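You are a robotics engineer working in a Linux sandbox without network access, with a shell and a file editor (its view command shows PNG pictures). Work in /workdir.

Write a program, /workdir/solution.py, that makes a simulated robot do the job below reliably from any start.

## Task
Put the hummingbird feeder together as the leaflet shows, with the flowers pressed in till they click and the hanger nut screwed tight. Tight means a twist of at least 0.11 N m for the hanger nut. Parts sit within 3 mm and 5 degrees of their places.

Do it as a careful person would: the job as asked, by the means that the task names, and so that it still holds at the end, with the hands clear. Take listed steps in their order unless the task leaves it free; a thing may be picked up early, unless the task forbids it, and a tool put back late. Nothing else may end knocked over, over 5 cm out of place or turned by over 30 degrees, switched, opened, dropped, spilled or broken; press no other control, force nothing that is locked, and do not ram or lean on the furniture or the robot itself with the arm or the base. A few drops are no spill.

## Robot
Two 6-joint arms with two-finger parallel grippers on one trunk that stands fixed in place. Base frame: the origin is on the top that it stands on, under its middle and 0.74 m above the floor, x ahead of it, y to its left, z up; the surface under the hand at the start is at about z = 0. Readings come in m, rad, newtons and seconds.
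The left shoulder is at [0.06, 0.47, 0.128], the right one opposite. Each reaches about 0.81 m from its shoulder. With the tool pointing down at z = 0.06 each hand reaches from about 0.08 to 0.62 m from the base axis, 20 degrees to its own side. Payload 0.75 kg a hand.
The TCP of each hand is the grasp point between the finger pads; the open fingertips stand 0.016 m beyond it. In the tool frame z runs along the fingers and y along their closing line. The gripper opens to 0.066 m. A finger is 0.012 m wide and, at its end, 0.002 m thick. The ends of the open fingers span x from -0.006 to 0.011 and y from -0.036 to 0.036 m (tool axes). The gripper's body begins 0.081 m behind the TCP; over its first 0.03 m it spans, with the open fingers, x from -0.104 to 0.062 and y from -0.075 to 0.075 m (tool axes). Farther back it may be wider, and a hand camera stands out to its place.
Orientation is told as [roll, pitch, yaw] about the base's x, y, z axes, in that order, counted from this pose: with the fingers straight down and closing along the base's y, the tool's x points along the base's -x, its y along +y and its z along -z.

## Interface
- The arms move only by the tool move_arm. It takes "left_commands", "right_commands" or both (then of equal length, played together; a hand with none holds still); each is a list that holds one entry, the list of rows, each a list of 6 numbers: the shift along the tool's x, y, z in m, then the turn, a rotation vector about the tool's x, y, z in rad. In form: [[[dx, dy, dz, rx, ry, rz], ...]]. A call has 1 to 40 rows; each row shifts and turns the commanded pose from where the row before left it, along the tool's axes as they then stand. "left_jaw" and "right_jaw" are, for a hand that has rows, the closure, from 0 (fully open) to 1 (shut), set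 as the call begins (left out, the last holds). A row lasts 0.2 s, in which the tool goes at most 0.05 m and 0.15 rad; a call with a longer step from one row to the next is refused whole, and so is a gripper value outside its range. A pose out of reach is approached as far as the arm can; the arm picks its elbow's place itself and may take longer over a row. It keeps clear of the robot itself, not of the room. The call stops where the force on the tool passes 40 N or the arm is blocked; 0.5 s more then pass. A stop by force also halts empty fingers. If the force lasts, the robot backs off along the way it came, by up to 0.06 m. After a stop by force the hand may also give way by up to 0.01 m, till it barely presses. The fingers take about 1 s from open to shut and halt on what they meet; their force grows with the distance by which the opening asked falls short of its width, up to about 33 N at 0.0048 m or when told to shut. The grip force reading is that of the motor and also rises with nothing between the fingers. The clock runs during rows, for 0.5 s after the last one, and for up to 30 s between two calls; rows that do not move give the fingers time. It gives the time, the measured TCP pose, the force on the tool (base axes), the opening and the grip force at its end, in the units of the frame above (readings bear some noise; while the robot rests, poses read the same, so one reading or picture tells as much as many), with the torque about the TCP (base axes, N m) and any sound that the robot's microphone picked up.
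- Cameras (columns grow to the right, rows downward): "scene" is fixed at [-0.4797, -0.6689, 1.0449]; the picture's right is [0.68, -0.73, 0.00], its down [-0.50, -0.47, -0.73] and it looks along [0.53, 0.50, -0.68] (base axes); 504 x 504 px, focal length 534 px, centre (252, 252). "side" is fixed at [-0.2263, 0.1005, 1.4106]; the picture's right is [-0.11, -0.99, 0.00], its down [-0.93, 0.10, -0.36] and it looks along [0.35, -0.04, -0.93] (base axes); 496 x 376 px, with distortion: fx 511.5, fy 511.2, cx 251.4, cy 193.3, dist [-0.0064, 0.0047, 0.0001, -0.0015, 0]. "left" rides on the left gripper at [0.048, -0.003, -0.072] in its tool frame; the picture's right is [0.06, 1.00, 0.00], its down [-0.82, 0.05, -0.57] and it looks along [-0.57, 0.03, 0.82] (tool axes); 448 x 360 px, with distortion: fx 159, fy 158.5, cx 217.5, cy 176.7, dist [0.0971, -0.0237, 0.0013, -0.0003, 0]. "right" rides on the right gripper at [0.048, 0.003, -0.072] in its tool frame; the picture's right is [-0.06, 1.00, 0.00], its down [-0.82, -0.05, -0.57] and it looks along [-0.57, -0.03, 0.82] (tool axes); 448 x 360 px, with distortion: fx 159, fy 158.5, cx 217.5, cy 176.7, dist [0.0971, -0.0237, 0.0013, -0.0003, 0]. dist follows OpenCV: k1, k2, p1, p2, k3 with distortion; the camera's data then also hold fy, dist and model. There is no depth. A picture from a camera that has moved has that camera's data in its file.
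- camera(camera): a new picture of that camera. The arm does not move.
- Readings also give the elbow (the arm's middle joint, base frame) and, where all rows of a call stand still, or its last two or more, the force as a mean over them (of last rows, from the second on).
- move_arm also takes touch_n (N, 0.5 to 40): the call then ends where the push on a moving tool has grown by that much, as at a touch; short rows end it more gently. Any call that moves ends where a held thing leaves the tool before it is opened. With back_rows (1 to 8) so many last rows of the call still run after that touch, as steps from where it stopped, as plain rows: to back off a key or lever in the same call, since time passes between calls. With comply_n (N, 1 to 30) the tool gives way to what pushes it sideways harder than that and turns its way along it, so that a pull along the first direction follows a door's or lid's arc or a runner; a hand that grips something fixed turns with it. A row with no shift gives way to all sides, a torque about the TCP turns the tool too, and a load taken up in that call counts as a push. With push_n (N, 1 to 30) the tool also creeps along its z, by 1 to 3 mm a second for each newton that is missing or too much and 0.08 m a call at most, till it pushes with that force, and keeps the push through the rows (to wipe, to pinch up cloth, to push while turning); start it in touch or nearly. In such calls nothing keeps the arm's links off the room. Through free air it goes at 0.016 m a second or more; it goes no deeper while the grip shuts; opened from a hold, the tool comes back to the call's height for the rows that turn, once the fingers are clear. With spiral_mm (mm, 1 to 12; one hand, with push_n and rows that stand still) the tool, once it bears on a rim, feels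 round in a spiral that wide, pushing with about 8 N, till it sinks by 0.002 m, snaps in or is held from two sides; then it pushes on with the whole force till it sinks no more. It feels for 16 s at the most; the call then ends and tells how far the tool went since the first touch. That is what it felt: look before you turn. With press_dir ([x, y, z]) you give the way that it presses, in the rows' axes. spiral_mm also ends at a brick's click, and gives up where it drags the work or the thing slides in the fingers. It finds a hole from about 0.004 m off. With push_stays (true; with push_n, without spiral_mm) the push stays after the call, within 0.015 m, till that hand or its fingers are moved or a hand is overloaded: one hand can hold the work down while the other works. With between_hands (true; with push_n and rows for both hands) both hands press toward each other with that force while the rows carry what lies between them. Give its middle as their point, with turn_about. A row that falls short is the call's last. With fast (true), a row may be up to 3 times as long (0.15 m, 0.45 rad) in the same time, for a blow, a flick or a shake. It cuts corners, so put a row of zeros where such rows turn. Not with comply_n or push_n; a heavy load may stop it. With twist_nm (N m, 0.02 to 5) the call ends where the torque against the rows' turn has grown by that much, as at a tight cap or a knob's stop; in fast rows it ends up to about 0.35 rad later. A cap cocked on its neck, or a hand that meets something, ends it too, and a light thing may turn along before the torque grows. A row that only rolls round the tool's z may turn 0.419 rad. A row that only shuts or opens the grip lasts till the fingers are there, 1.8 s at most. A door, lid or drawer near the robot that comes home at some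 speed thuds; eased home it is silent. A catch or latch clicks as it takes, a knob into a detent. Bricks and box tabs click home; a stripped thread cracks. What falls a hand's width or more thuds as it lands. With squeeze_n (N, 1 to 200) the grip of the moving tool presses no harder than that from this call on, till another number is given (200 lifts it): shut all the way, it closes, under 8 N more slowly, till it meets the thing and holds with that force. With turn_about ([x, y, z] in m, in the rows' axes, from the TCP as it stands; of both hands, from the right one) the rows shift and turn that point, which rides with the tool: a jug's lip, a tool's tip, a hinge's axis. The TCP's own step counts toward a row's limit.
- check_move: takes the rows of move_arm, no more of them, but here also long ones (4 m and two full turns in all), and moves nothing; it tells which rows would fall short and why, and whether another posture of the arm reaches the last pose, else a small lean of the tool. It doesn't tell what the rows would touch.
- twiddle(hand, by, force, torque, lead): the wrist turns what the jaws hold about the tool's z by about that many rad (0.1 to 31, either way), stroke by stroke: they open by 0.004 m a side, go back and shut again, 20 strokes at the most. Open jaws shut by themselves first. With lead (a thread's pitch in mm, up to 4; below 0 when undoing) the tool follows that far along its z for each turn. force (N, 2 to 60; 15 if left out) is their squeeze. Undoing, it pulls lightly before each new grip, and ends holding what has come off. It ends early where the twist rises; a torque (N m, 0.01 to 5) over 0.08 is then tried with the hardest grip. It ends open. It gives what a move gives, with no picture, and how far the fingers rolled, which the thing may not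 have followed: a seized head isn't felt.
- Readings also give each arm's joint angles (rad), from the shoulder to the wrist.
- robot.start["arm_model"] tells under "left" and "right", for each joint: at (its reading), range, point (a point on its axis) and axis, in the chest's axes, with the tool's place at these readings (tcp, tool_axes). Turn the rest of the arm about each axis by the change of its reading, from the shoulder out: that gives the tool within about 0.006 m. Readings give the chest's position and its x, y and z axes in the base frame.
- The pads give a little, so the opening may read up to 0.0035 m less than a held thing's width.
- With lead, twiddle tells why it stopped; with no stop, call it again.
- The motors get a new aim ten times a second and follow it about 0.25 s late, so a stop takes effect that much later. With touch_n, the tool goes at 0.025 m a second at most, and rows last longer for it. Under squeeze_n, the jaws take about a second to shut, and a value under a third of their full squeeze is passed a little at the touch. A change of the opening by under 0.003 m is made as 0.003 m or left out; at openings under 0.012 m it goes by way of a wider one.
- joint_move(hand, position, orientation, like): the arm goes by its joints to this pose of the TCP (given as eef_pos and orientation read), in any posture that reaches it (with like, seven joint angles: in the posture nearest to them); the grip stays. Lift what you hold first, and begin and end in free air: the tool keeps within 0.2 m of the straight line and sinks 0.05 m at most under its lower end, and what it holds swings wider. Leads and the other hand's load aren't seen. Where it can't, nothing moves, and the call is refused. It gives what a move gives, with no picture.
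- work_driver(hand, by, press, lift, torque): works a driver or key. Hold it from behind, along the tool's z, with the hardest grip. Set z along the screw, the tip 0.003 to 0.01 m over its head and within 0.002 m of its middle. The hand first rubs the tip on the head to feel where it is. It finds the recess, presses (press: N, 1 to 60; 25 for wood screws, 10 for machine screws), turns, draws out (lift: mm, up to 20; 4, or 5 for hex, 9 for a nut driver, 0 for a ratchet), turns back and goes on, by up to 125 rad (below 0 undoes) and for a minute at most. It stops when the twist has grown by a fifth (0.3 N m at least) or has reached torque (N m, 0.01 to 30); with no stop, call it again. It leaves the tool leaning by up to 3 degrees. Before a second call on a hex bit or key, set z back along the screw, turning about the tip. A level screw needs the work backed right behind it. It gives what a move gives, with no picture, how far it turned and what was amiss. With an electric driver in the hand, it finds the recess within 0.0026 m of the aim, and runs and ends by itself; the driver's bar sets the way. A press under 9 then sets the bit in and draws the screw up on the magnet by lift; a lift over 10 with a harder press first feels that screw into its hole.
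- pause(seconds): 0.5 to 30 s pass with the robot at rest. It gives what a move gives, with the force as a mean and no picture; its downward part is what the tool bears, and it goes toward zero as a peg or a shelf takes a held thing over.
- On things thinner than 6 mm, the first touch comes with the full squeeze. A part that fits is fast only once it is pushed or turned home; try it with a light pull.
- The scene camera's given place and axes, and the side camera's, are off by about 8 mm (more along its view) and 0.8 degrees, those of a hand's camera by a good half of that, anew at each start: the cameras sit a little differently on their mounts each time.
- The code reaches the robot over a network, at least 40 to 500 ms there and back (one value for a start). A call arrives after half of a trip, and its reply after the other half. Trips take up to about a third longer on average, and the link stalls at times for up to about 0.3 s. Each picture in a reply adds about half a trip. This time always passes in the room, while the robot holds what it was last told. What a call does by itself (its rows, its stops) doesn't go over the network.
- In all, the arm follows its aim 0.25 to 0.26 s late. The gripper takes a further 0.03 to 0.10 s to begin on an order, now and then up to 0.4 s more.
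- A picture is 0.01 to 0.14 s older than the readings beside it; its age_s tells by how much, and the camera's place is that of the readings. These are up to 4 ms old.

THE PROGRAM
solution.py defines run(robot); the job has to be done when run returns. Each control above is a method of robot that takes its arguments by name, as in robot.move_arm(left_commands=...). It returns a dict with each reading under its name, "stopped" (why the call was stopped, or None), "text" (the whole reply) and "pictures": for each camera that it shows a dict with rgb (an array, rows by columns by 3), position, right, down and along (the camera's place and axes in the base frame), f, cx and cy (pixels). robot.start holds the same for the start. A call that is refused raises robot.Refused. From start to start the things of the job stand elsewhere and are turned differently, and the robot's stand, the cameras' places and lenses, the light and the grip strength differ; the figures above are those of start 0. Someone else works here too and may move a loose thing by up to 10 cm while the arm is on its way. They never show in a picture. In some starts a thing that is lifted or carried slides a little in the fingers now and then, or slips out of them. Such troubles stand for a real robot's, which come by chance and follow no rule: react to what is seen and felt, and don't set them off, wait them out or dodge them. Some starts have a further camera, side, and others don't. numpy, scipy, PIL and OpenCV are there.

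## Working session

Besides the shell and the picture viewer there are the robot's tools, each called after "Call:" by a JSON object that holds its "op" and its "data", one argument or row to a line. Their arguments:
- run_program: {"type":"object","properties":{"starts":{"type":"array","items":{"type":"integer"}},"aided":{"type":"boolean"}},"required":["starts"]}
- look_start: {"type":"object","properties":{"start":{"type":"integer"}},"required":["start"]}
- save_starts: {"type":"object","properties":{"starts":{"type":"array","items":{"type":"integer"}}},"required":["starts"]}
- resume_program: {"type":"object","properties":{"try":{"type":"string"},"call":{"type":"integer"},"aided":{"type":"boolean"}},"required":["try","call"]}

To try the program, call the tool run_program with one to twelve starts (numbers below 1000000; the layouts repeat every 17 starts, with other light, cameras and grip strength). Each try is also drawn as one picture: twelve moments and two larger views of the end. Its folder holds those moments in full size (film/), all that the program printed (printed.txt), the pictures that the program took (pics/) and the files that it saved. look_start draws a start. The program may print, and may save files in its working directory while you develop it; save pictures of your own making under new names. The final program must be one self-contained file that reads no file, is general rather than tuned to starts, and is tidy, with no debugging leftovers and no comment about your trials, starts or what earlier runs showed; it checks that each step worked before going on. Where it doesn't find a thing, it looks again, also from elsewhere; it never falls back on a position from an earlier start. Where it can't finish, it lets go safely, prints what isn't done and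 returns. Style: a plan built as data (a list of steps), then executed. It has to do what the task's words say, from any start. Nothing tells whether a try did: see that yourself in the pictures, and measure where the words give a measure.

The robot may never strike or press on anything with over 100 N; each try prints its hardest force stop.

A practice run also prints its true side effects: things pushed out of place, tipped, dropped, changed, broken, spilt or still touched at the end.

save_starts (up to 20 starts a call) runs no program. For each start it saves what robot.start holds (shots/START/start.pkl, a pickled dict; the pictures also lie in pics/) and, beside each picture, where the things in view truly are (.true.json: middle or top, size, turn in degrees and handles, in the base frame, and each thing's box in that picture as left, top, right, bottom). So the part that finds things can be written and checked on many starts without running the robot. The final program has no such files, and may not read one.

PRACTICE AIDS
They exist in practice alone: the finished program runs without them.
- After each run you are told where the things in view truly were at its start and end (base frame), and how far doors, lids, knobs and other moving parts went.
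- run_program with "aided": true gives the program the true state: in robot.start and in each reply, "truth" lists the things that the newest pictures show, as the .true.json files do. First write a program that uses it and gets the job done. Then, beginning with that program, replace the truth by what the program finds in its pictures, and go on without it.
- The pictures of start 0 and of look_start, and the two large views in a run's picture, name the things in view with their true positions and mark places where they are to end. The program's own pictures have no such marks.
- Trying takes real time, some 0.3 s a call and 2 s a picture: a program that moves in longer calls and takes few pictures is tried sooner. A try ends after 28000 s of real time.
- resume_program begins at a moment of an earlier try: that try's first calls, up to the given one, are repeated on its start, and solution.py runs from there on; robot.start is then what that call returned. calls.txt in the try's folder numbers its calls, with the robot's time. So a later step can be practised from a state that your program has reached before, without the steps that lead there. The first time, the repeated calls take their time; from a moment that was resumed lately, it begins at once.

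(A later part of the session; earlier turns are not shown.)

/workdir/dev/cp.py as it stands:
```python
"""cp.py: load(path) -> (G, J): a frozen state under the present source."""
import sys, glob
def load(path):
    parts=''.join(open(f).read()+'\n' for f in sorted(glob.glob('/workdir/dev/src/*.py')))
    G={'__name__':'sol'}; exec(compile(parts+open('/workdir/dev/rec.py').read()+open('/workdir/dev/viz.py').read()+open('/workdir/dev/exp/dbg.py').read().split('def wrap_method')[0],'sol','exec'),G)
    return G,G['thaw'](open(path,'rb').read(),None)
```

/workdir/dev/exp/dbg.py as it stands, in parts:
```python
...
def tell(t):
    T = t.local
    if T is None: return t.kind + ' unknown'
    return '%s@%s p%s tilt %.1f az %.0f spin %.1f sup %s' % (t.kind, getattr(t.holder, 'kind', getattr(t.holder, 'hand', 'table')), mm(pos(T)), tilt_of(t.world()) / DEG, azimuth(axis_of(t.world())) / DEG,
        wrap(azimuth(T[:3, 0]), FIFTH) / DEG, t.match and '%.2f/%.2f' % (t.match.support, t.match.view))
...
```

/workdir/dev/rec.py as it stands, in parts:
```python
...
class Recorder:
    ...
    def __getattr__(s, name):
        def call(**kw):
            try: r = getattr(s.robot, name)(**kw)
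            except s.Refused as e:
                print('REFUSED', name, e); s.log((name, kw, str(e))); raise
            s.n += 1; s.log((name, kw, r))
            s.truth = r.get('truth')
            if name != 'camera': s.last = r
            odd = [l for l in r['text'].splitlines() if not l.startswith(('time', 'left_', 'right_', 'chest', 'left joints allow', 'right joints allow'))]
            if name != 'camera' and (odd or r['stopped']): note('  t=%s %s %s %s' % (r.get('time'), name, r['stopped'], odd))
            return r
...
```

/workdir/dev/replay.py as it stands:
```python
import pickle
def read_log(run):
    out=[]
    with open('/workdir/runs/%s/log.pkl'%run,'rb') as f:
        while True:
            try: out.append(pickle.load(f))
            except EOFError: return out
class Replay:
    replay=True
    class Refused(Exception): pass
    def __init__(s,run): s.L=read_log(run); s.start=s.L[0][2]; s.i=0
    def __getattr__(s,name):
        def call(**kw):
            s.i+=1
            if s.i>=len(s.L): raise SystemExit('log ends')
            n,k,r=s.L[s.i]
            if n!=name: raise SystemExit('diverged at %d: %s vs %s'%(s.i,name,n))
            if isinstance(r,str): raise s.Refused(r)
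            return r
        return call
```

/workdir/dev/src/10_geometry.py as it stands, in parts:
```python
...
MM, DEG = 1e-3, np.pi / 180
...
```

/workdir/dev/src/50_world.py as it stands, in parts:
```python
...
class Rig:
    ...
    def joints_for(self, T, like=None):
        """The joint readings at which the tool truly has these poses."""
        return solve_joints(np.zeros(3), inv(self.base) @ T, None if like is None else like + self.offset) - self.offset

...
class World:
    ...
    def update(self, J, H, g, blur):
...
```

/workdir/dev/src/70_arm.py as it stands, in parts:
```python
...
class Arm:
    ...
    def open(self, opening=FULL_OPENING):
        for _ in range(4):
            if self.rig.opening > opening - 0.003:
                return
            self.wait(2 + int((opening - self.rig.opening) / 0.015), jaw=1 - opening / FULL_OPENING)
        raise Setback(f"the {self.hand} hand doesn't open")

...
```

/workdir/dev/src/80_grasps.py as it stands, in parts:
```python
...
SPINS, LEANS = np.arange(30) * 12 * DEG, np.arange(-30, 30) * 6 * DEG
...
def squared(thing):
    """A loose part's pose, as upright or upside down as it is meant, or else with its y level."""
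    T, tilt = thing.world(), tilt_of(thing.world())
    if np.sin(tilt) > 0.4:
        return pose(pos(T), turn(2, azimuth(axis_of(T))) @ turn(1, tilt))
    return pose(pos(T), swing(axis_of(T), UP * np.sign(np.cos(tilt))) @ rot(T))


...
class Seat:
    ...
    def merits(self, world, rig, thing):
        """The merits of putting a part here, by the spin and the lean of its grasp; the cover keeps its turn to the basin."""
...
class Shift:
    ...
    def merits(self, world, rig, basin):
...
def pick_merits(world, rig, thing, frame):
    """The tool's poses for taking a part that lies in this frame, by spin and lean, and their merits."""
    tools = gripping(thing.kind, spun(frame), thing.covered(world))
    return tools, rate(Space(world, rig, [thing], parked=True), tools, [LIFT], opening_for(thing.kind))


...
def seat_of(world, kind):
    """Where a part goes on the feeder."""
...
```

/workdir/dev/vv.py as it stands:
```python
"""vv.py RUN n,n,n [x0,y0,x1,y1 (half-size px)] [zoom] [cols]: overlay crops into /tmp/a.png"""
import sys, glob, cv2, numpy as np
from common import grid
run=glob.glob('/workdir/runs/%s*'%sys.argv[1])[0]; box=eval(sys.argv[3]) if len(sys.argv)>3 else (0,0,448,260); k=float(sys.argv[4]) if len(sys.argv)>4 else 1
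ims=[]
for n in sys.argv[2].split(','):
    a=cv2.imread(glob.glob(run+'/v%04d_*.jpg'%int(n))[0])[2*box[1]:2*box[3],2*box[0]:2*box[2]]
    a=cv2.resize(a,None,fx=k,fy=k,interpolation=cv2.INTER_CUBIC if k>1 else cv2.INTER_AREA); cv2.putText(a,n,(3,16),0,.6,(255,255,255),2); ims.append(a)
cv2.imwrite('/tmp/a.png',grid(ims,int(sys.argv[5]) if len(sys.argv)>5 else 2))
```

View /workdir/runs/027_start9/film.png

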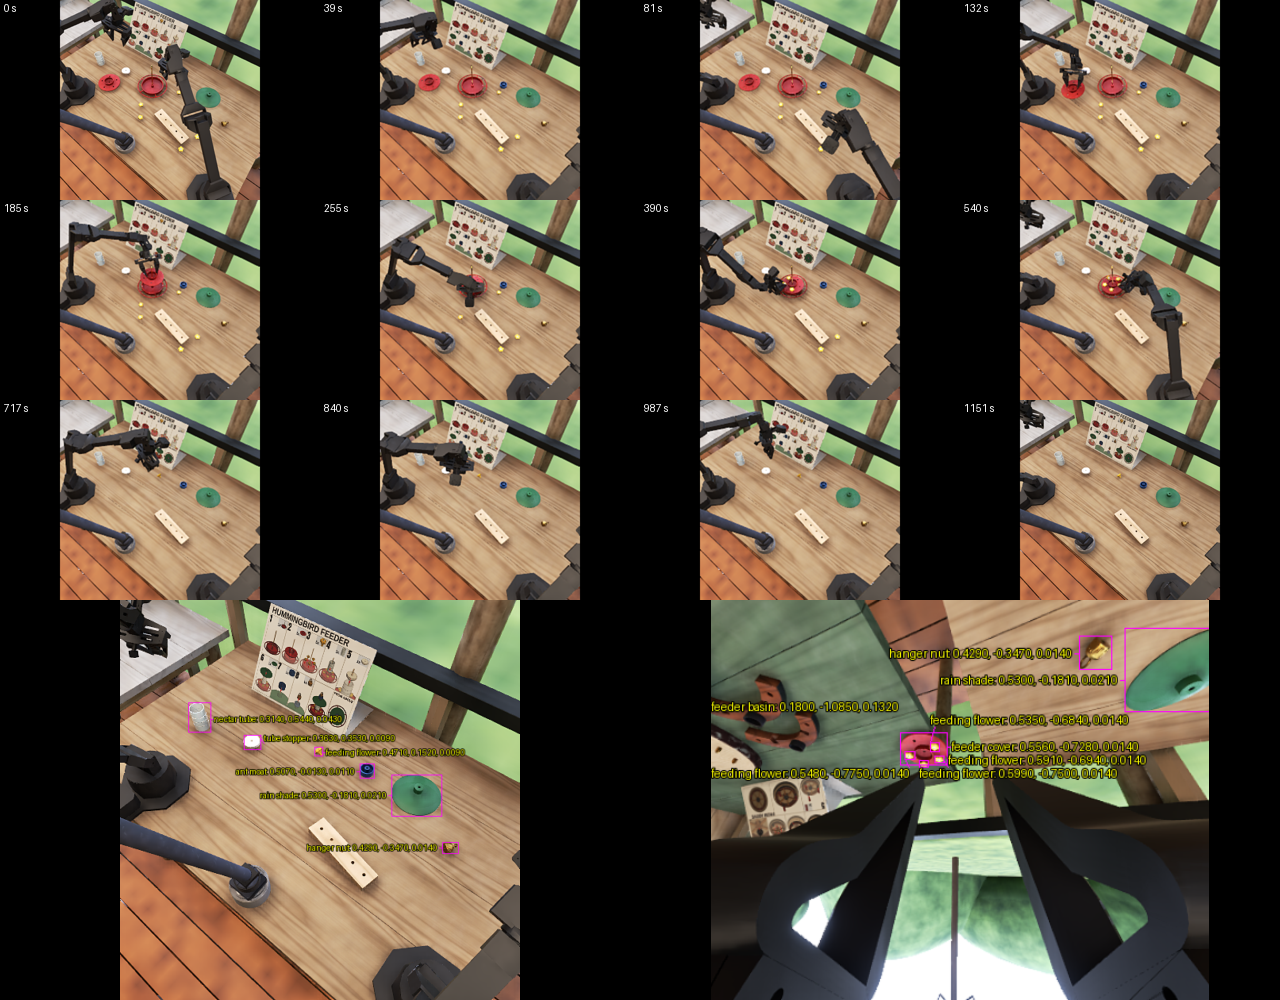

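```bash
cd /workdir/dev; cat > d.py <<'EOF'
"""d.py RUN a b [width]: detail lines between calls a and b, without the dull ones."""
import sys,re
run,a,b=sys.argv[1],int(sys.argv[2]),int(sys.argv[3]); w=int(sys.argv[4]) if len(sys.argv)>4 else 200
pat=sys.argv[5] if len(sys.argv)>5 else ''
for l in open('/workdir/runs/%s/detail.txt'%run):
    m=re.match(r'#(\d+)',l)
    if not m or not a<=int(m.group(1))<=b: continue
    l=re.sub(r",? ?'stops so far[^']*'",'',l.rstrip()).replace('(the readings are from after the stop); the commanded pose is now the measured one','')
    if l.endswith('None []') or not re.search(pat,l): continue
    print(l[:w])
EOF
sed -i "s/if not l.startswith(('time', /if not l.startswith(('stops so', 'time', /" rec.py
python3 d.py 027_start9 190 329 220 | grep -v STEPX; python3 vv.py 027_start9 398,402 0,0,896,720 0.75 2
```

```text
#198 look left w25.4 sh0.97 mo0.75 fl0.97 MISS  flower@left p[-7.8 -0.  27.8] tilt 1.4 az -40 spin 17.9 sup 0.97/0.82 TRUE [434, -26, 55] foot 0.042 tilt 2
#203 look left w25.4 ba0.84 co0.86 st0.92 fl0.84 fl0.93 MISS  flower@left p[-7.6 -0.4 28.2] tilt 0.7 az 177 spin 18.4 sup 0.84/0.89 TRUE [364, 184, 69] foot 0.056 tilt 1
#206 look left w25.4 ba0.87 co0.91 fl0.83 fl0.88 MISS  flower@left p[-7.5 -0.5 28. ] tilt 0.7 az -166 spin 18.3 sup 0.83/0.87 TRUE [393, 178, 60] foot 0.048 tilt 1
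#213 ENTER flower rim 12.0: 2 pecks -1.1 0.2 -8.7 | -1.1 -0.9 -10.7
#214   t=311.9 move_arm None ['heard: snap']
#214   press 7 True [388.  185.2  19.8] F [-1.1, -4.2, 13.3]
#215   press 0 True [387.9 185.3  20.3] F [2.0, -0.2, -0.4]
#219 look left w37.4 ba0.81 co0.75 fl0.98 fl0.89 MISS
#219 LEFT flower@cover p[15.9 45.6  1.3] tilt 0.0 az 10 spin 9.0 sup 0.98/1.00 TRUE [394, 178, 33] foot 0.02 tilt 0
#219 STEP press in flower 2 of 5 True t 316.7 real 52 cpu 4
#223 look left w47.4 fl0.74 fl0.75 MISS
#223 APPROACH flower@table p[158.3  42.8   0. ] tilt 0.3 az 63 spin -11.9 sup 0.75/1.00 TRUE [161, 40, 13] foot 0.0 tilt 0 left pitch -54 final True q [-0.84  0.33  2.04 -1.27  1.05  2.36]
#229 look left w25.2 fl0.58 fl0.72 fl0.60 MISS  flower@left p[21.3  0.4 23.3] tilt 1.0 az -151 spin -2.9 sup 0.72/0.90 TRUE [160, 41, 59] foot 0.047 tilt 0
#233 look left w25.0 ba0.57 fl0.69 MISS fl flower@left p[21.6  0.4 22.5] tilt 1.8 az -8 spin -1.9 sup 0.69/0.88 TRUE [320, 186, 68] foot 0.055 tilt 1
#236 look left w25.0 fl0.70 MISS fl,fl flower@left p[21.5  0.4 22.5] tilt 1.0 az -14 spin -1.3 sup 0.70/0.88 TRUE [337, 163, 59] foot 0.046 tilt 2
#293 ENTER flower rim 12.0: 15 pecks 1.8 -2.5 -0.8 | 0.9 -2.3 -0.7 | 3.2 -3.0 -1.0 | 3.9 -0.5 -1.2 | 1.7 -1.6 -1.1 | 4.1 -1.7 -2.0 | 1.6 -0.9 -1.4 | 0.9 -2.3 -1.9 | 5.2 -0.2 -3.3 | 1.2 -0.5 -4.0 | 3.2 -2.5 -6.0 | 5.0 1.7
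#294   press 7 True [339.3 164.4  18.9] F [1.4, -1.2, 12.9]
#295   press 12 True [337.7 165.   18.6] F [4.7, -0.1, 19.6]
#296   press 17 True [337.2 165.   18.5] F [4.5, -1.9, 26.3]
#297   press 22 True [337.  164.9  18.5] F [8.7, -5.1, 31.7]
#298   t=412.5 move_arm stopped in row 3 (left hand): the force on the tool passed its limit at 49 N  [, 'stopped in row 3 (left hand): the force on the tool passed its limit at 49 N ']
#298   press 28 False [337.4 165.   20.1] F [-0.3, -0.1, 2.4]
#299   press 0 True [337.9 165.2  21.3] F [0.2, 0.9, -2.6]
#303 look left w37.5 ba0.57 sh0.58 mo0.60 MISS co,fl,fl,fl
#303 LEFT flower@cover p[-38.8  28.2   2.6] tilt 0.0 az 108 spin -32.3 sup None TRUE [331, 163, 39] foot 0.017 tilt 62
#308 look right w48.0 mo0.58 fl0.79 MISS co,fl,fl,fl
#308 APPROACH flower@table p[ 262.4 -266.9   -0. ] tilt 0.2 az -111 spin -33.1 sup 0.79/1.00 TRUE [261, -270, 13] foot 0.0 tilt 0 right pitch -48 final True q [ 0.06  0.04  2.4   0.95  1.17 -2.42]
#314 look right w24.5 ba0.65 mo0.57 fl0.58 fl0.73 MISS co,fl,fl,fl flower@right p[18.8  0.9 27.1] tilt 0.4 az 79 spin 28.3 sup 0.58/0.90 TRUE [263, -270, 56] foot 0.043 tilt 0
#317 look right w24.5 fl0.80 fl0.62 MISS co,fl,fl flower@right p[19.7  0.7 28.2] tilt 10.0 az 95 spin 27.5 sup 0.80/0.92 TRUE [423, 83, 61] foot 0.048 tilt 1
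#321 look right w24.5 fl0.62 MISS co,fl,fl flower@right p[20.   0.5 27.6] tilt 1.5 az 98 spin 28.1 sup 0.62/0.91 TRUE [393, 82, 50] foot 0.035 tilt 9
```

View /tmp/a.png

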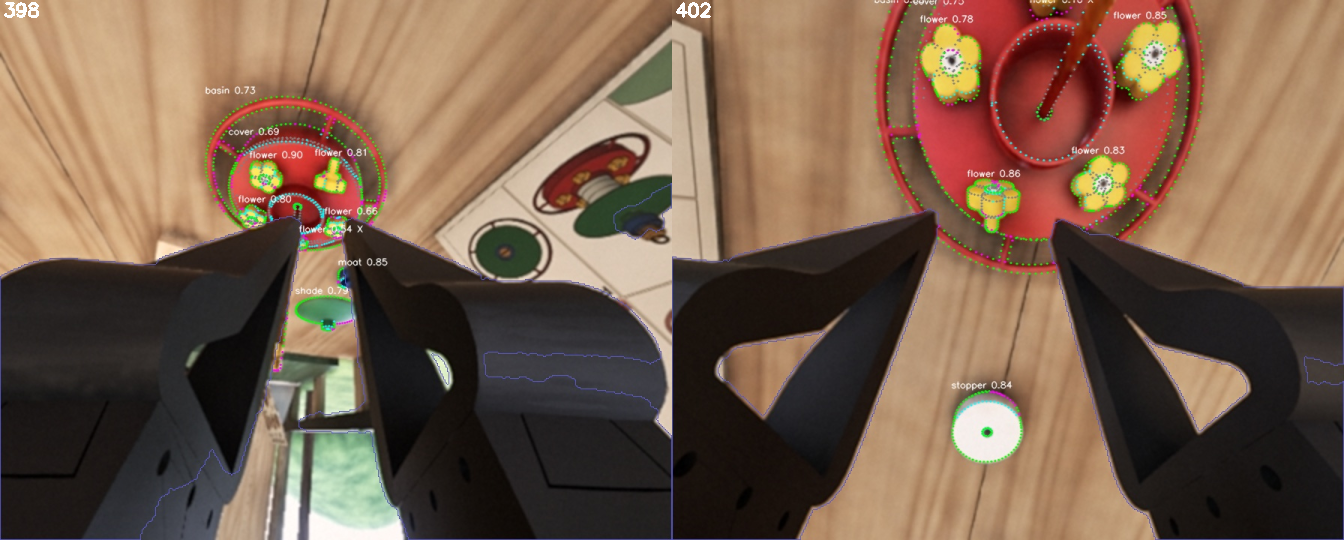

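```bash
cd /workdir/dev; python3 vv.py 027_start9 233,236,303,317,321,340 100,0,800,520 0.68 3; python3 - <<'EOF'
from replay import *
L=read_log('027_start9')
for i in range(402,409):
    n,k,r=L[i]
    if n=='move_arm': print(i,len(k['left_commands'][0]),k.get('left_jaw'),r['left_eef_pos'],r['left_grip_width'],r['left_force'],r['left_grip_force'],[(o['name'][8:12],o['centre']) for o in r['truth'] if 'basin' in o['name'] or 'cover' in o['name']])
EOF
```

```text
403 5 None [0.3952, 0.1907, 0.075] 0.0475 [-0.1, 0.0, 1.8] 0.0 [('asin', [0.375, 0.13, 0.097]), ('over', [0.375, 0.129, 0.033])]
404 5 None [0.3953, 0.1854, 0.0584] 0.0475 [-0.6, 1.1, 1.1] 0.1 [('asin', [0.375, 0.13, 0.097]), ('over', [0.375, 0.129, 0.033])]
405 5 1.0 [0.4046, 0.1835, 0.0773] 0.0175 [0.7, 0.2, -2.7] 32.5 [('asin', [0.345, -0.679, 0.08]), ('over', [0.524, -0.67, 0.059])]
406 3 0.4318181818181819 [0.4055, 0.1833, 0.0792] 0.0375 [0.5, -0.1, -2.4] 0.1 [('asin', [0.18, -1.085, 0.132]), ('over', [0.556, -0.728, 0.014])]
407 6 None [0.4056, 0.2016, 0.1385] 0.0375 [0.4, -0.9, -3.0] 0.1 [('asin', [0.18, -1.085, 0.132]), ('over', [0.556, -0.728, 0.014])]
408 1 None [0.4058, 0.202, 0.1389] 0.0375 [1.3, -0.8, -2.9] 0.1 [('asin', [0.18, -1.085, 0.132]), ('over', [0.556, -0.728, 0.014])]
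```

View /tmp/a.png

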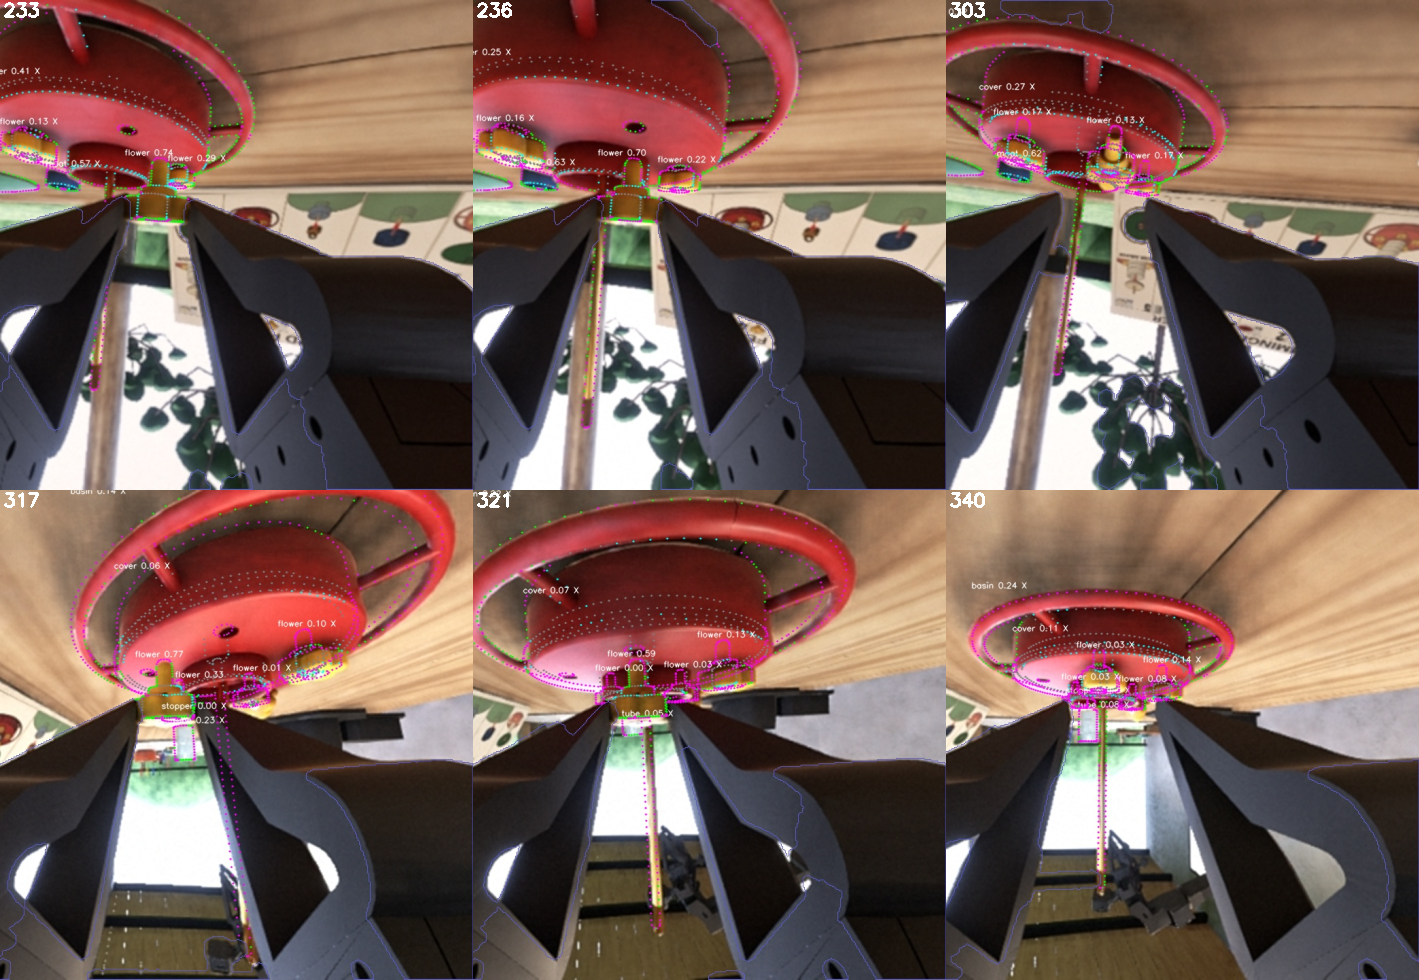

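```bash
cd /workdir/dev; cat > st.py <<'EOF'
"""st.py PREFIX kind: one line per insertion."""
import sys,re,glob
kind=sys.argv[2]; out=[]
for f in sorted(glob.glob('/workdir/runs/%s*/detail.txt'%sys.argv[1])):
    looks=[]; ap=None
    for l in open(f):
        if ' look ' in l: looks.append(l)
        if 'APPROACH' in l: ap=l
        if 'ENTER '+kind in l and ap:
            sup=lambda s,k:(re.search(k+r'(\d\.\d+)',s) or [0,'----'])[1]
            pe=l.split('pecks')[1].split('|')
            out.append((int(re.search(r'pitch (-?\d+)',ap)[1]),'%s %s %s ba %s %s co %s %s n=%d first %s'%(f.split('/')[3][:11],l.split()[0],l.split()[4],sup(looks[-2],'ba'),sup(looks[-1],'ba'),sup(looks[-2],'co'),sup(looks[-1],'co'),len(pe),pe[0].strip())))
n=int(sys.argv[3]) if len(sys.argv)>3 else 0
import numpy as np
print('pitches',sorted(p for p,s in out))
for p,s in sorted(out):
    if int(re.search(r'n=(\d+)',s)[1])>n or (kind=='flower' and '---- ----' in s): print(p,s)
EOF
python3 st.py 02[67] flower 2
```

```text
pitches [-54, -48, -42, -42, -42, -36, -36, -36, -36, -36, -36, -36, -36, -36, -36, -36, -36, -36, -36, -36, -36, -36, -36, -36, -36, -36, -32, -11, -6, 18, 18, 18, 18, 18, 18, 18, 18, 18, 18, 18, 24, 24, 24, 24, 24, 24, 24, 24, 30, 30, 30, 30, 30, 30, 30, 30, 30, 30, 30, 30, 36, 36, 36, 36, 36, 36, 36, 36, 36, 36, 42, 42, 42, 42, 42]
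-54 027_start9 #293 12.0: ba 0.57 ---- co ---- ---- n=15 first 1.8 -2.5 -0.8
-48 027_start9 #332 12.0: ba ---- ---- co ---- ---- n=3 first 1.0 0.9 -0.1
-36 027_start10 #190 12.0: ba 0.73 0.74 co 0.87 0.74 n=3 first -0.9 -2.0 -0.4
-36 027_start12 #225 12.0: ba 0.62 0.60 co 0.67 0.81 n=13 first 1.6 1.8 0.4
-36 027_start12 #280 12.0: ba 0.57 0.56 co ---- ---- n=3 first 2.6 1.2 0.2
-36 027_start14 #165 12.0: ba 0.73 0.68 co 0.71 0.73 n=3 first 2.2 1.3 0.2
-36 027_start14 #202 12.0: ba 0.74 0.77 co 0.87 0.86 n=3 first 1.6 -2.3 0.5
-36 027_start15 #259 12.0: ba 0.63 0.64 co 0.72 0.63 n=6 first -0.5 2.5 -0.3
-36 027_start8 #241 12.0: ba 0.64 0.59 co 0.85 0.59 n=3 first 1.6 2.3 -0.1
-11 027_start1 #223 12.0: ba 0.84 0.85 co 0.83 0.86 n=12 first 2.1 -0.5 -1.9
18 027_start1 #355 12.0: ba 0.79 0.84 co 0.72 0.81 n=7 first 2.0 1.7 -0.2
24 027_start8 #411 12.0: ba 0.94 0.91 co 0.62 0.78 n=3 first 1.1 -0.4 -1.2
30 027_start11 #246 12.0: ba 0.89 0.94 co 0.73 0.83 n=4 first 0.6 0.8 -2.2
30 027_start14 #253 12.0: ba 0.87 0.90 co 0.84 0.82 n=3 first 0.7 1.4 -0.8
30 027_start9 #180 12.0: ba 0.89 0.83 co 0.96 0.90 n=10 first -0.3 -1.4 -1.9
36 027_start7 #214 12.0: ba 0.86 0.89 co 0.80 0.90 n=8 first 2.1 1.5 -0.6
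```

```bash
cd /workdir/dev; python3 d.py 027_start6 245 312 190 | head -24; echo; python3 d.py 027_start12 330 392 190 | head -16; echo; python3 d.py 027_start5 425 457 230
```

```text
#246 look right w24.4 ba0.97 co0.74 fl1.00 fl0.94 fl0.93 fl0.90 MISS  flower@right p[-0.4 -0.4 34.3] tilt 1.0 az -149 spin -0.6 sup 0.93/0.87 TRUE [300, -20, 59] foot 0.046 tilt 2
#250 ENTER flower rim 12.0: 2 pecks 0.3 -1.0 -8.8 | 0.7 0.7 -9.6
#251   t=467.9 move_arm None ['heard: snap']
#252   press 0 True [299.7 -23.3  20.5] F [-1.1, -1.1, 0.2]
#256 look right w37.4 ba0.84 co0.87 fl0.88 fl0.92 fl0.94 fl0.95 MISS
#256 LEFT flower@cover p[47.8  0.1  1.5] tilt 0.0 az 177 spin 12.3 sup 0.94/1.00 TRUE [300, -21, 33] foot 0.02 tilt 0
#256 STEP press in flower 5 of 5 True t 473.8 real 49 cpu 3
#260 look right w66.0  MISS
#264 look right w66.0 st0.81 tu0.78 MISS
#268 look right w66.0  MISS tu
#272 look right w66.0 st0.91 tu0.70 MISS
#276 look right w66.0  MISS tu
#280 look right w66.0 st0.89 tu0.78 MISS
#283 look right w66.0  MISS
#287 look right w66.0 st0.87 tu0.75 MISS
#291 look right w66.0  MISS
#295 look right w66.0 st0.85 tu0.76 MISS
#299 look right w66.0  MISS
#303 look right w66.0 st0.94 tu0.76 MISS
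#307 look right w66.0  MISS tu
#307 SETBACK the tube can't be got at ['<lambda>', 'stack', 'bring', 'grip', 'g', 'approach']
#311 look right w66.0 st0.87 tu0.78 MISS

#332 ENTER flower rim 12.0: 2 pecks 0.3 -1.1 -10.2 | 1.6 0.1 -10.8
#333   t=502.1 move_arm None ['heard: snap']
#333   press 7 True [427.2  14.5  20.2] F [-1.8, 1.7, 12.4]
#334   press 0 True [427.6  14.6  20.5] F [1.7, 2.0, 2.4]
#338 look right w37.3 ba0.75 co0.85 fl0.85 fl0.81 fl0.93 fl0.95 MISS
#338 LEFT flower@cover p[ 14.3 -46.2   0.9] tilt 0.8 az -132 spin -35.8 sup 0.93/1.00 TRUE [428, 24, 33] foot 0.02 tilt 0
#338 STEP press in flower 5 of 5 True t 506.9 real 96 cpu 4
#342 look right w66.0  MISS
#346 look right w66.0 ba0.75 co0.79 tu0.61 fl0.94 fl0.98 MISS
#350 look right w66.0  MISS
#354 look right w66.0 ba0.73 co0.89 tu0.64 fl0.94 fl0.98 MISS
#358 look right w66.0  MISS
#362 look right w66.0 ba0.76 co0.81 tu0.65 fl0.96 fl0.96 MISS
#366 look right w66.0  MISS
#370 look right w66.0 ba0.77 co0.79 tu0.62 fl0.90 fl0.96 fl0.93 MISS
#374 look right w66.0  MISS

#428 look right w42.8 sh1.00 mo0.58 MISS  moat@right p[13.1  0.4 15. ] tilt 0.2 az 120 spin 12.3 sup 0.58/0.64 TRUE [331, 72, 217] foot 0.206 tilt 0
#434 ENTER moat rim 34.8: 2 pecks 0.9 0.9 -4.6 | 0.9 1.1 -13.8
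#440 ENTER moat rim 16.8: 2 pecks 0.7 0.6 -5.4 | 0.0 0.5 -16.1
#444 look right w55.8 sh0.94 mo0.76 MISS
#444 LEFT moat@basin p[ -0.1   0.3 160.4] tilt 0.5 az 3 spin 30.1 sup 0.76/0.93 TRUE [334, 72, 171] foot 0.16 tilt 0
#444 STEP put the ant moat on True t 736.8 real 84 cpu 7
#448 look right w49.6 nu0.85 MISS
#448 APPROACH nut@table p[ 257.5 -412.6   14.1] tilt 89.2 az 131 spin 4.2 sup 0.85/1.00 TRUE [247, -400, 14] foot 0.0 tilt 90 right pitch 41 final False q [ 1.16 -0.17  2.59 -0.72  1.15 -0.67]
#449   t=754.5 move_arm None ["right hand out of reach, approached as far as the arm can: row 3 (row 3: the arm would meet the robot's body; short by 0.005 m and 0.0 rad)"]
#450   t=755.4 move_arm None ["right hand out of reach, approached as far as the arm can: row 1 (row 1: the arm would meet the robot's body; short by 0.013 m and 0.017 rad)"]
#450 SETBACK the right hand met something ['screw', 'bring', 'grip', 'settle']
#454 look right w49.6 nu0.82 MISS
#454 APPROACH nut@table p[ 257.4 -412.6   14.1] tilt 89.0 az 131 spin 4.0 sup 0.82/1.00 TRUE [247, -400, 14] foot 0.0 tilt 90 right pitch 41 final False q [ 1.17 -0.17  2.6  -0.72  1.16 -0.66]
#455   t=764.9 move_arm None ["right hand out of reach, approached as far as the arm can: row 3 (row 3: the arm would meet the robot's body; short by 0.008 m and 0.0 rad)"]
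#456   t=765.8 move_arm None ["right hand out of reach, approached as far as the arm can: row 1 (row 1: the arm would meet the robot's body; short by 0.015 m and 0.017 rad)"]
#456 SETBACK the right hand met something ['screw', 'bring', 'grip', 'settle']
```

```bash
cd /workdir/dev; python3 vv.py 027_start6 260,264,268 0,0,896,720 0.5 3; cp /tmp/a.png /tmp/b.png; python3 vv.py 027_start12 342,346,350 0,0,896,720 0.5 3; python3 -c "
import cv2,numpy as np
cv2.imwrite('/tmp/a.png',np.vstack([cv2.imread('/tmp/b.png'),cv2.imread('/tmp/a.png')]))"; cat > t27.py <<'EOF'
from cp import load
for run in ('027_start6','027_start12'):
    G,J=load('/workdir/runs/%s/cp_06.bin'%run); globals().update(G); W=J.world; t=W['tube']; seat=seat_of(W,'tube')
    print(run,tell(t))
    for h,rig in W.rigs.items():
        tools,p=pick_merits(W,rig,t,squared(t)); m=p+seat.merits(W,rig,t)
        for j in range(len(LEANS)):
            if np.isfinite(m[:,j]).any():
                i=m[:,j].argmax(); print(h,'lean %.0f spin %.0f n %d'%(LEANS[j]/DEG,SPINS[i]/DEG,np.isfinite(m[:,j]).sum()),m[i,j].round(2),p[i,j].round(2),rig.joints_for(tools[i,j]).round(2))
EOF
python3 t27.py
```

```text
<function run at 0x7f4630be1800> tube@table p[ 45.7 141.4   0.2] tilt 0.0 az 111 spin 34.1 sup None
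left lean -54 spin 0 n 16 6.0 3.0 [-2.15  0.08  2.38  1.18  1.05 -2.36]
left lean -48 spin 0 n 16 6.0 3.0 [-2.1   0.03  2.36  1.08  0.98 -2.23]
left lean -42 spin 0 n 16 6.0 3.0 [-2.04 -0.01  2.33  0.95  0.92 -2.07]
left lean -36 spin 0 n 17 6.0 3.0 [-1.98 -0.03  2.3   0.82  0.88 -1.9 ]
left lean -30 spin 0 n 17 5.85 3.0 [-1.92 -0.04  2.27  0.66  0.86 -1.73]
left lean 36 spin 24 n 16 5.62 3.0 [-1.28  0.25  1.95 -0.56  1.34 -0.84]
left lean 42 spin 24 n 16 5.92 3.0 [-1.24  0.3   1.92 -0.62  1.4  -0.78]
right lean -54 spin 192 n 1 5.92 2.92 [ 1.32  0.89  0.97  0.98  1.26 -1.63]
right lean -48 spin 192 n 1 5.93 2.93 [ 1.35  0.88  0.92  0.86  1.26 -1.54]
right lean -42 spin 192 n 1 5.76 2.76 [ 1.38  0.89  0.87  0.74  1.28 -1.44]
right lean -36 spin 192 n 1 5.5 2.5 [ 1.41  0.9   0.8   0.62  1.32 -1.35]
right lean -30 spin 192 n 1 5.0 2.16 [ 1.44  0.93  0.71  0.5   1.38 -1.27]
right lean 36 spin 12 n 1 5.25 2.63 [1.4  0.89 0.82 0.62 1.31 1.77]
right lean 42 spin 12 n 1 5.79 2.87 [1.37 0.88 0.89 0.74 1.28 1.68]
<function run at 0x7f4630c62fc0> tube@table p[222.2  65.7   0.6] tilt 0.0 az -180 spin -7.6 sup None
left lean -54 spin 228 n 12 6.0 3.0 [-0.82  0.43  1.83 -0.93  1.23  2.24]
left lean -48 spin 228 n 12 6.0 3.0 [-0.86  0.39  1.82 -0.84  1.18  2.15]
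left lean -42 spin 204 n 16 6.0 3.0 [-0.92  0.53  1.53 -0.58  1.45  2.23]
left lean -36 spin 0 n 24 6.0 3.0 [-1.49  0.3   1.86  0.86  1.   -1.71]
left lean -30 spin 0 n 27 5.85 3.0 [-1.44  0.29  1.82  0.72  0.99 -1.57]
left lean 36 spin 24 n 17 5.62 3.0 [-0.94  0.5   1.54 -0.5   1.39 -0.95]
left lean 42 spin 24 n 15 5.92 3.0 [-0.91  0.54  1.52 -0.58  1.45 -0.9 ]
right lean -54 spin 120 n 7 6.0 3.0 [ 1.06  0.53  1.65  1.22  0.7  -1.78]
right lean -48 spin 132 n 7 5.97 3.0 [ 1.05  0.6   1.45  0.95  0.91 -1.66]
right lean -42 spin 120 n 11 5.81 3.0 [ 1.11  0.52  1.53  0.81  0.72 -1.37]
right lean -36 spin 120 n 15 5.58 3.0 [ 1.14  0.54  1.45  0.62  0.78 -1.19]
right lean 36 spin 300 n 10 5.23 3.0 [1.13 0.53 1.48 0.63 0.76 1.92]
right lean 42 spin 300 n 10 5.8 3.0 [1.1  0.52 1.55 0.82 0.71 1.74]
```

View /tmp/a.png

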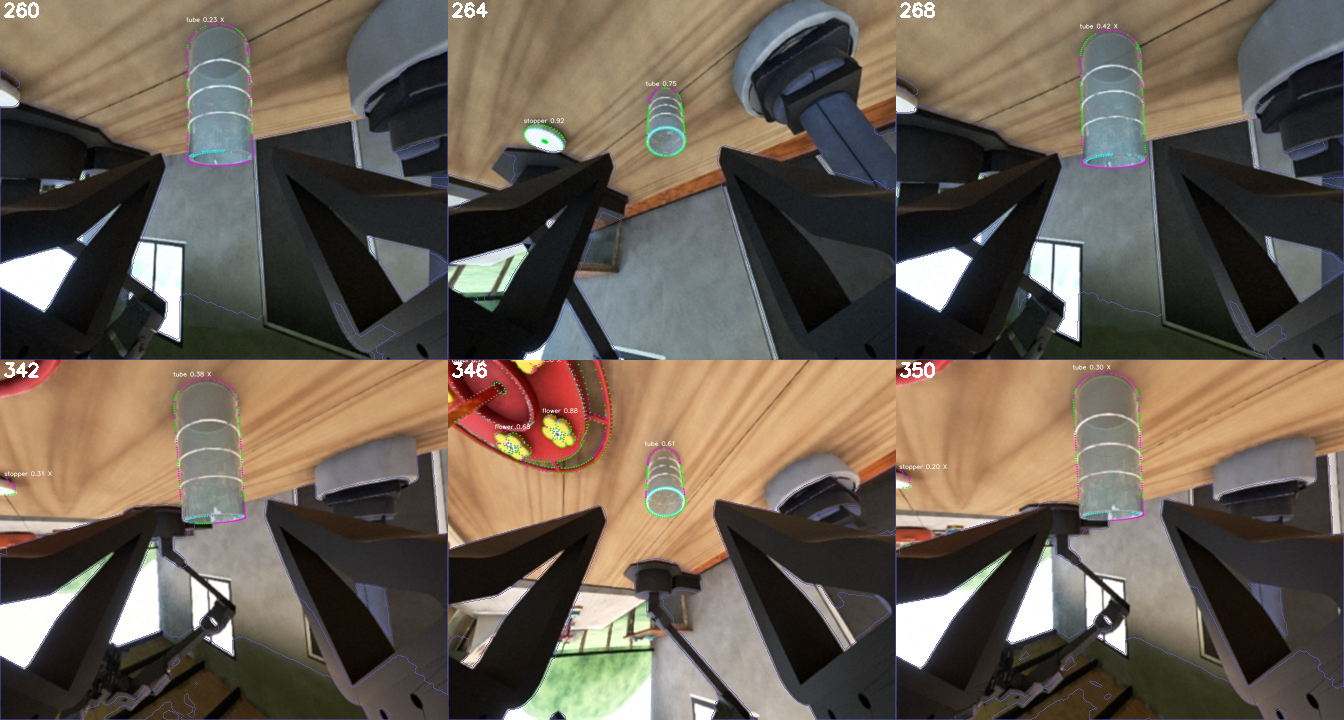

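```bash
cd /workdir/dev; python3 d.py 027_start1 380 530 250 'tube|stopped|SETB' | head -24; echo; python3 d.py 027_start1 630 1000 260 'nut|stopped|SETB' | head -44
```

```text
#380 look right w48.6 ba0.60 sh0.87 tu0.58 fl0.97 MISS  tube@right p[39.9  0.5 61. ] tilt 0.3 az -135 spin 31.3 sup 0.58/0.77 TRUE [356, -141, 248] foot 0.205 tilt 0
#458 ENTER tube rim 15.0: 16 pecks 2.4 -0.4 -0.1 | 2.3 0.0 -1.3 | 4.0 -0.5 -2.0 | 4.5 1.1 -1.4 | 2.6 -0.5 -1.5 | 6.5 -2.2 -4.5 | 5.3 -0.2 -2.7 | 6.2 -3.3 -3.4 | 7.2 -1.6 -3.6 | 1.6 0.6 -3.1 | 4.5 -1.7 -4.5 | 4.0 -0.0 -4.3 | 2.0 -1.0 -4.4 | 3.7 2.2 -3
#458 SETBACK the tube doesn't go in ['<lambda>', 'stack', 'descend', 'enter', 'enter']
#461 look right w48.5 sh0.84 MISS tu tube@right p[39.9  0.5 61. ] tilt 0.8 az -114 spin 31.3 sup None TRUE [352, -138, 253] foot 0.203 tilt 23
#465 look right w48.5 st0.58 tu0.62 MISS  tube@right p[55. -1. 44.] tilt 21.2 az 146 spin 19.6 sup 0.62/0.78 TRUE [245, -13, 87] foot 0.037 tilt 23
#474 PUT tube@table p[242.2   9.3   0. ] tilt 0.0 az 0 spin 0.0 sup None TRUE [248, 1, 43] foot 0.0 tilt 0
#483 APPROACH tube@table p[246.7   8.1  -0. ] tilt 0.0 az -40 spin 0.3 sup 0.91/1.00 TRUE [248, 1, 43] foot 0.0 tilt 0 right pitch -36 final True q [ 0.89  0.68  1.11  0.58  1.59 -1.94]
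#493 look right w48.3 st0.71 MISS  tube@right p[39.7  0.1 62.6] tilt 0.2 az 155 spin -28.8 sup None TRUE [251, 0, 89] foot 0.046 tilt 0
#496 look right w48.3 ba0.64 mo0.67 fl0.78 fl0.90 MISS fl,fl tube@right p[39.7  0.1 62.6] tilt 1.0 az -71 spin -28.8 sup None TRUE [225, -224, 172] foot 0.129 tilt 1
#500 look right w48.3 ba0.75 sh0.96 tu0.61 fl0.97 MISS fl tube@right p[39.4  0.4 62.9] tilt 0.2 az 56 spin 31.4 sup 0.61/0.77 TRUE [350, -139, 249] foot 0.206 tilt 1
#511 ENTER tube rim 15.0: 2 pecks -0.0 -0.3 -8.3 | -0.2 -0.9 -12.1
#516 LEFT tube@basin p[-0.4 -0.5 32.4] tilt 0.3 az 171 spin 30.2 sup 0.77/0.86 TRUE [348, -138, 74] foot 0.031 tilt 0
#516 STEP put the tube into the collar True t 766.0 real 276 cpu 7

#638 APPROACH nut@table p[ 100.5 -233.7   14. ] tilt 89.8 az -171 spin -9.2 sup 0.66/1.00 TRUE [76, -239, 14] foot 0.0 tilt 90 right pitch 42 final False q [ 2.14 -0.01  2.44 -0.73  1.24 -0.74]
#646 look right w27.0 nu0.90 MISS co,st,fl,fl,fl nut@right p[ 8.5  0.3 16.1] tilt 89.4 az -172 spin -10.6 sup 0.90/0.65 TRUE [77, -241, 60] foot 0.045 tilt 90
#649 look right w27.0 nu0.92 MISS co,st,fl,fl,fl,fl nut@right p[ 8.5  0.5 16. ] tilt 1.0 az 36 spin -10.5 sup 0.92/0.46 TRUE [157, -106, 59] foot 0.04 tilt 2
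#658 PUT nut@table p[163. -97.   0.] tilt 0.3 az -128 spin -0.0 sup 0.66/1.00 TRUE [161, -102, 19] foot 0.0 tilt 0
#662 APPROACH nut@table p[162.5 -97.4   0.1] tilt 0.3 az 131 spin 0.1 sup 0.77/1.00 TRUE [161, -102, 19] foot 0.0 tilt 0 right pitch -0 final True q [ 1.29  0.23  1.85 -0.03  1.14  2.08]
#671 look right w26.9 nu0.80 MISS co,st,fl,fl,fl,fl nut@right p[-0.2  0.1 19.3] tilt 1.1 az 104 spin -12.8 sup 0.80/0.56 TRUE [159, -106, 62] foot 0.043 tilt 1
#676 look right w26.9 ba0.78 sh0.85 nu0.88 MISS co,st,fl,fl,fl,fl nut@right p[ 0.   0.1 18.8] tilt 0.3 az -75 spin -12.8 sup 0.88/0.56 TRUE [382, -137, 234] foot 0.215 tilt 1
#679 look right w26.9 sh0.96 mo0.88 nu0.91 MISS co,st,fl,fl,fl,fl nut@right p[ 0.4 -0.  18.3] tilt 0.7 az -75 spin -12.5 sup 0.91/0.53 TRUE [350, -134, 221] foot 0.203 tilt 1
#753 ENTER nut rim 7.0: 17 pecks 1.6 0.1 -3.0 | 0.5 1.3 3.9 | -1.7 -0.8 -3.0 | -1.7 -0.7 -3.2 | -0.4 0.7 -2.6 | -1.5 -0.7 -3.1 | 0.1 -1.7 -2.7 | -0.5 0.6 -2.4 | 1.0 -0.9 3.6 | 1.7 1.8 3.6 | -1.2 1.6 3.5 | 1.9 -1.6 3.6 | 1.3 2.6 3.5 | -1.9 1.7 3.5 | 3.5 0.6 3.5
#753 SETBACK the nut doesn't go in ['screw', 'descend', 'enter', 'enter']
#756 look right w26.7 sh0.91 mo0.84 nu0.85 MISS co,st,fl,fl,fl,fl nut@right p[ 0.3  0.  18.5] tilt 2.0 az -116 spin -12.5 sup 0.85/0.56 TRUE [352, -136, 263] foot 0.244 tilt 1
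#760 look right w26.7 ba0.72 nu0.73 MISS co,st,fl,fl,fl,fl nut@right p[ 0.2  0.  18.5] tilt 0.7 az -72 spin -12.4 sup 0.73/0.58 TRUE [260, -7, 63] foot 0.043 tilt 2
#769 PUT nut@table p[260.5   1.3   0. ] tilt 0.7 az -62 spin -0.4 sup 0.81/1.00 TRUE [261, -7, 19] foot 0.0 tilt 0
#772 APPROACH nut@table p[260.6   1.4   0. ] tilt 1.2 az -76 spin -0.6 sup 0.89/1.00 TRUE [261, -7, 19] foot 0.0 tilt 0 right pitch 0 final True q [ 1.15  0.61  1.22 -0.03  1.36 -0.56]
#779 look right w26.5 ba0.71 nu0.75 MISS co,st,fl,fl,fl,fl nut@right p[ 1.7 -0.1 21.1] tilt 0.9 az -92 spin -11.8 sup 0.75/0.56 TRUE [261, -6, 63] foot 0.044 tilt 0
#784 look right w26.5 ba0.82 sh0.85 nu0.83 MISS co,st,fl,fl,fl,fl nut@right p[ 1.9 -0.  20.3] tilt 1.2 az -115 spin -12.0 sup 0.83/0.55 TRUE [381, -137, 239] foot 0.22 tilt 2
#787 look right w26.5 sh0.95 mo0.88 nu0.87 MISS co,st,fl,fl,fl,fl nut@right p[ 2.2  0.2 19.7] tilt 1.5 az -133 spin -12.8 sup 0.87/0.53 TRUE [351, -135, 226] foot 0.207 tilt 2
#866 ENTER nut rim 7.0: 16 pecks 1.4 1.2 3.3 | 0.3 2.1 3.2 | 0.7 0.3 3.1 | 2.1 0.7 3.3 | 0.5 0.3 3.0 | 2.4 0.1 3.0 | 0.3 1.2 3.2 | 0.3 -0.9 3.0 | 2.9 1.8 3.1 | -1.8 0.8 3.1 | 0.9 -1.0 2.8 | 2.3 2.8 2.9 | -1.4 0.8 3.0 | 4.2 0.0 3.0 | -0.5 3.4 2.8 | 0.8 -1.2 2.9
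#866 SETBACK the nut doesn't go in ['screw', 'descend', 'enter', 'enter']
#869 look right w26.5 sh0.96 mo0.89 nu0.90 MISS co,st,fl,fl,fl,fl nut@right p[ 2.2  0.2 19.8] tilt 2.6 az -132 spin -12.7 sup 0.90/0.58 TRUE [352, -136, 263] foot 0.244 tilt 2
#873 look right w26.5 ba0.72 nu0.89 MISS co,st,fl,fl,fl,fl nut@right p[ 2.2  0.2 19.8] tilt 0.1 az -177 spin -12.6 sup 0.89/0.58 TRUE [241, -8, 63] foot 0.044 tilt 0
#879 PUT nut@table p[240.8   0.2   0. ] tilt 0.9 az 170 spin -24.0 sup 0.96/1.00 TRUE [241, -7, 19] foot 0.0 tilt 0
#882 APPROACH nut@table p[241.   0.   0.] tilt 1.2 az 173 spin -24.1 sup 1.00/1.00 TRUE [241, -7, 19] foot 0.0 tilt 0 right pitch -0 final True q [ 1.19  0.58  1.28 -0.03  1.34  1.14]
#888 look right w26.4 ba0.77 nu0.84 MISS co,st,fl,fl,fl nut@right p[ 0.4  0.2 18.1] tilt 1.4 az -154 spin -12.2 sup 0.84/0.53 TRUE [243, -5, 68] foot 0.049 tilt 1
#892 look right w26.4 ba0.77 sh0.83 nu0.91 MISS co,st,fl,fl,fl nut@right p[ 0.7  0.  17.7] tilt 0.9 az -129 spin -11.5 sup 0.91/0.52 TRUE [380, -137, 237] foot 0.217 tilt 1
#895 look right w26.4 sh0.97 mo0.97 nu0.90 MISS co,st,fl,fl,fl nut@right p[ 0.9  0.2 17.3] tilt 0.8 az -122 spin -13.3 sup 0.90/0.53 TRUE [349, -137, 227] foot 0.208 tilt 1
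#974 ENTER nut rim 7.0: 18 pecks 1.7 1.1 2.9 | 1.1 0.7 3.1 | 1.2 0.3 3.1 | 2.4 1.8 2.9 | 1.2 -0.5 3.1 | 2.4 0.2 3.0 | 0.6 3.3 3.0 | -0.7 -1.1 -1.3 | -0.9 -1.1 -3.8 | 2.0 1.3 -3.9 | 2.1 1.7 -3.9 | -0.4 -0.1 -3.5 | 0.7 -2.4 -3.9 | 1.5 0.3 -3.7 | -2.1 0.7 -3.9 | 
#974 SETBACK the nut doesn't go in ['screw', 'descend', 'enter', 'enter']
#977 look right w26.2 nu0.93 MISS co,sh,st,mo,fl,fl,fl,fl nut@right p[ 1.1  0.3 17.1] tilt 0.6 az -135 spin -13.4 sup 0.93/0.49 TRUE [351, -139, 250] foot 0.231 tilt 0
#979   t=1340.6 move_arm stopped in row 8 (right hand): the force on the tool passed its limit at 42 N  ['hardest press of base, trunk or arm so far: 32 N', 'stopped in row 8 (right hand): the force on the tool passed its limit at 42 N ']
#979 SETBACK the right arm was stopped on its way ['recover', 'carry', 'travel']
#982 look right w22.4 nu0.62 MISS co,sh,st,mo,fl,fl,fl,fl,fl nut@right p[ 4.1  3.3 21.7] tilt 10.6 az 16 spin -5.1 sup 0.62/0.49 TRUE [312, -44, 263] foot 0.243 tilt 6
#984   t=1346.8 move_arm stopped in row 8 (right hand): the force on the tool passed its limit at 56 N  ['hardest press of base, trunk or arm so far: 32 N', 'stopped in row 8 (right hand): the force on the tool passed its limit at 56 N ']
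#984 SETBACK the right arm was stopped on its way ['recover', 'carry', 'travel']
#987 look right w22.3 nu0.69 MISS ba,co,sh,st,mo,tu,fl,fl,fl,fl,fl nut@right p[ 4.2  3.4 21.1] tilt 8.1 az -22 spin -4.1 sup 0.69/0.58 TRUE [291, -25, 261] foot 0.241 tilt 8
#989   t=1352.3 move_arm stopped in row 5 (right hand): the force on the tool passed its limit at 47 N  ['hardest press of base, trunk or arm so far: 32 N', 'stopped in row 5 (right hand): the force on the tool passed its limit at 47 N ']
#989 SETBACK the right arm was stopped on its way ['recover', 'carry', 'travel']
#993 look right w28.9 nu0.65 MISS ba,co,sh,st,mo,tu,fl,fl,fl,fl,fl nut@right p[10.5  2.5 11.4] tilt 25.0 az -14 spin -6.3 sup 0.65/0.64 TRUE [276, -13, 239] foot 0.218 tilt 6
#993 SETBACK the nut can't be got at ['screw', 'g', 'approach']
#996 look right w29.1 nu0.70 MISS ba,co,sh,st,mo,tu,fl,fl,fl,fl,fl nut@right p[11.5  2.2  9.4] tilt 24.6 az -12 spin -8.0 sup 0.70/0.55 TRUE [272, -22, 278] foot 0.257 tilt 6
#997   t=1362.4 move_arm stopped in row 10 (right hand): the force on the tool passed its limit at 50 N  ['hardest press of base, trunk or arm so far: 32 N', 'stopped in row 10 (right hand): the force on the tool passed its limit at 50 N ']
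#997 SETBACK the right arm was stopped on its way ['recover', 'carry', 'travel']
#1000 look right w30.3  MISS ba,co,sh,st,mo,tu,nu,fl,fl,fl,fl,fl nut@right p[11.5  2.2  9.4] tilt 10.4 az -48 spin -8.0 sup None TRUE [267, -27, 206] foot 0.188 tilt 0
```

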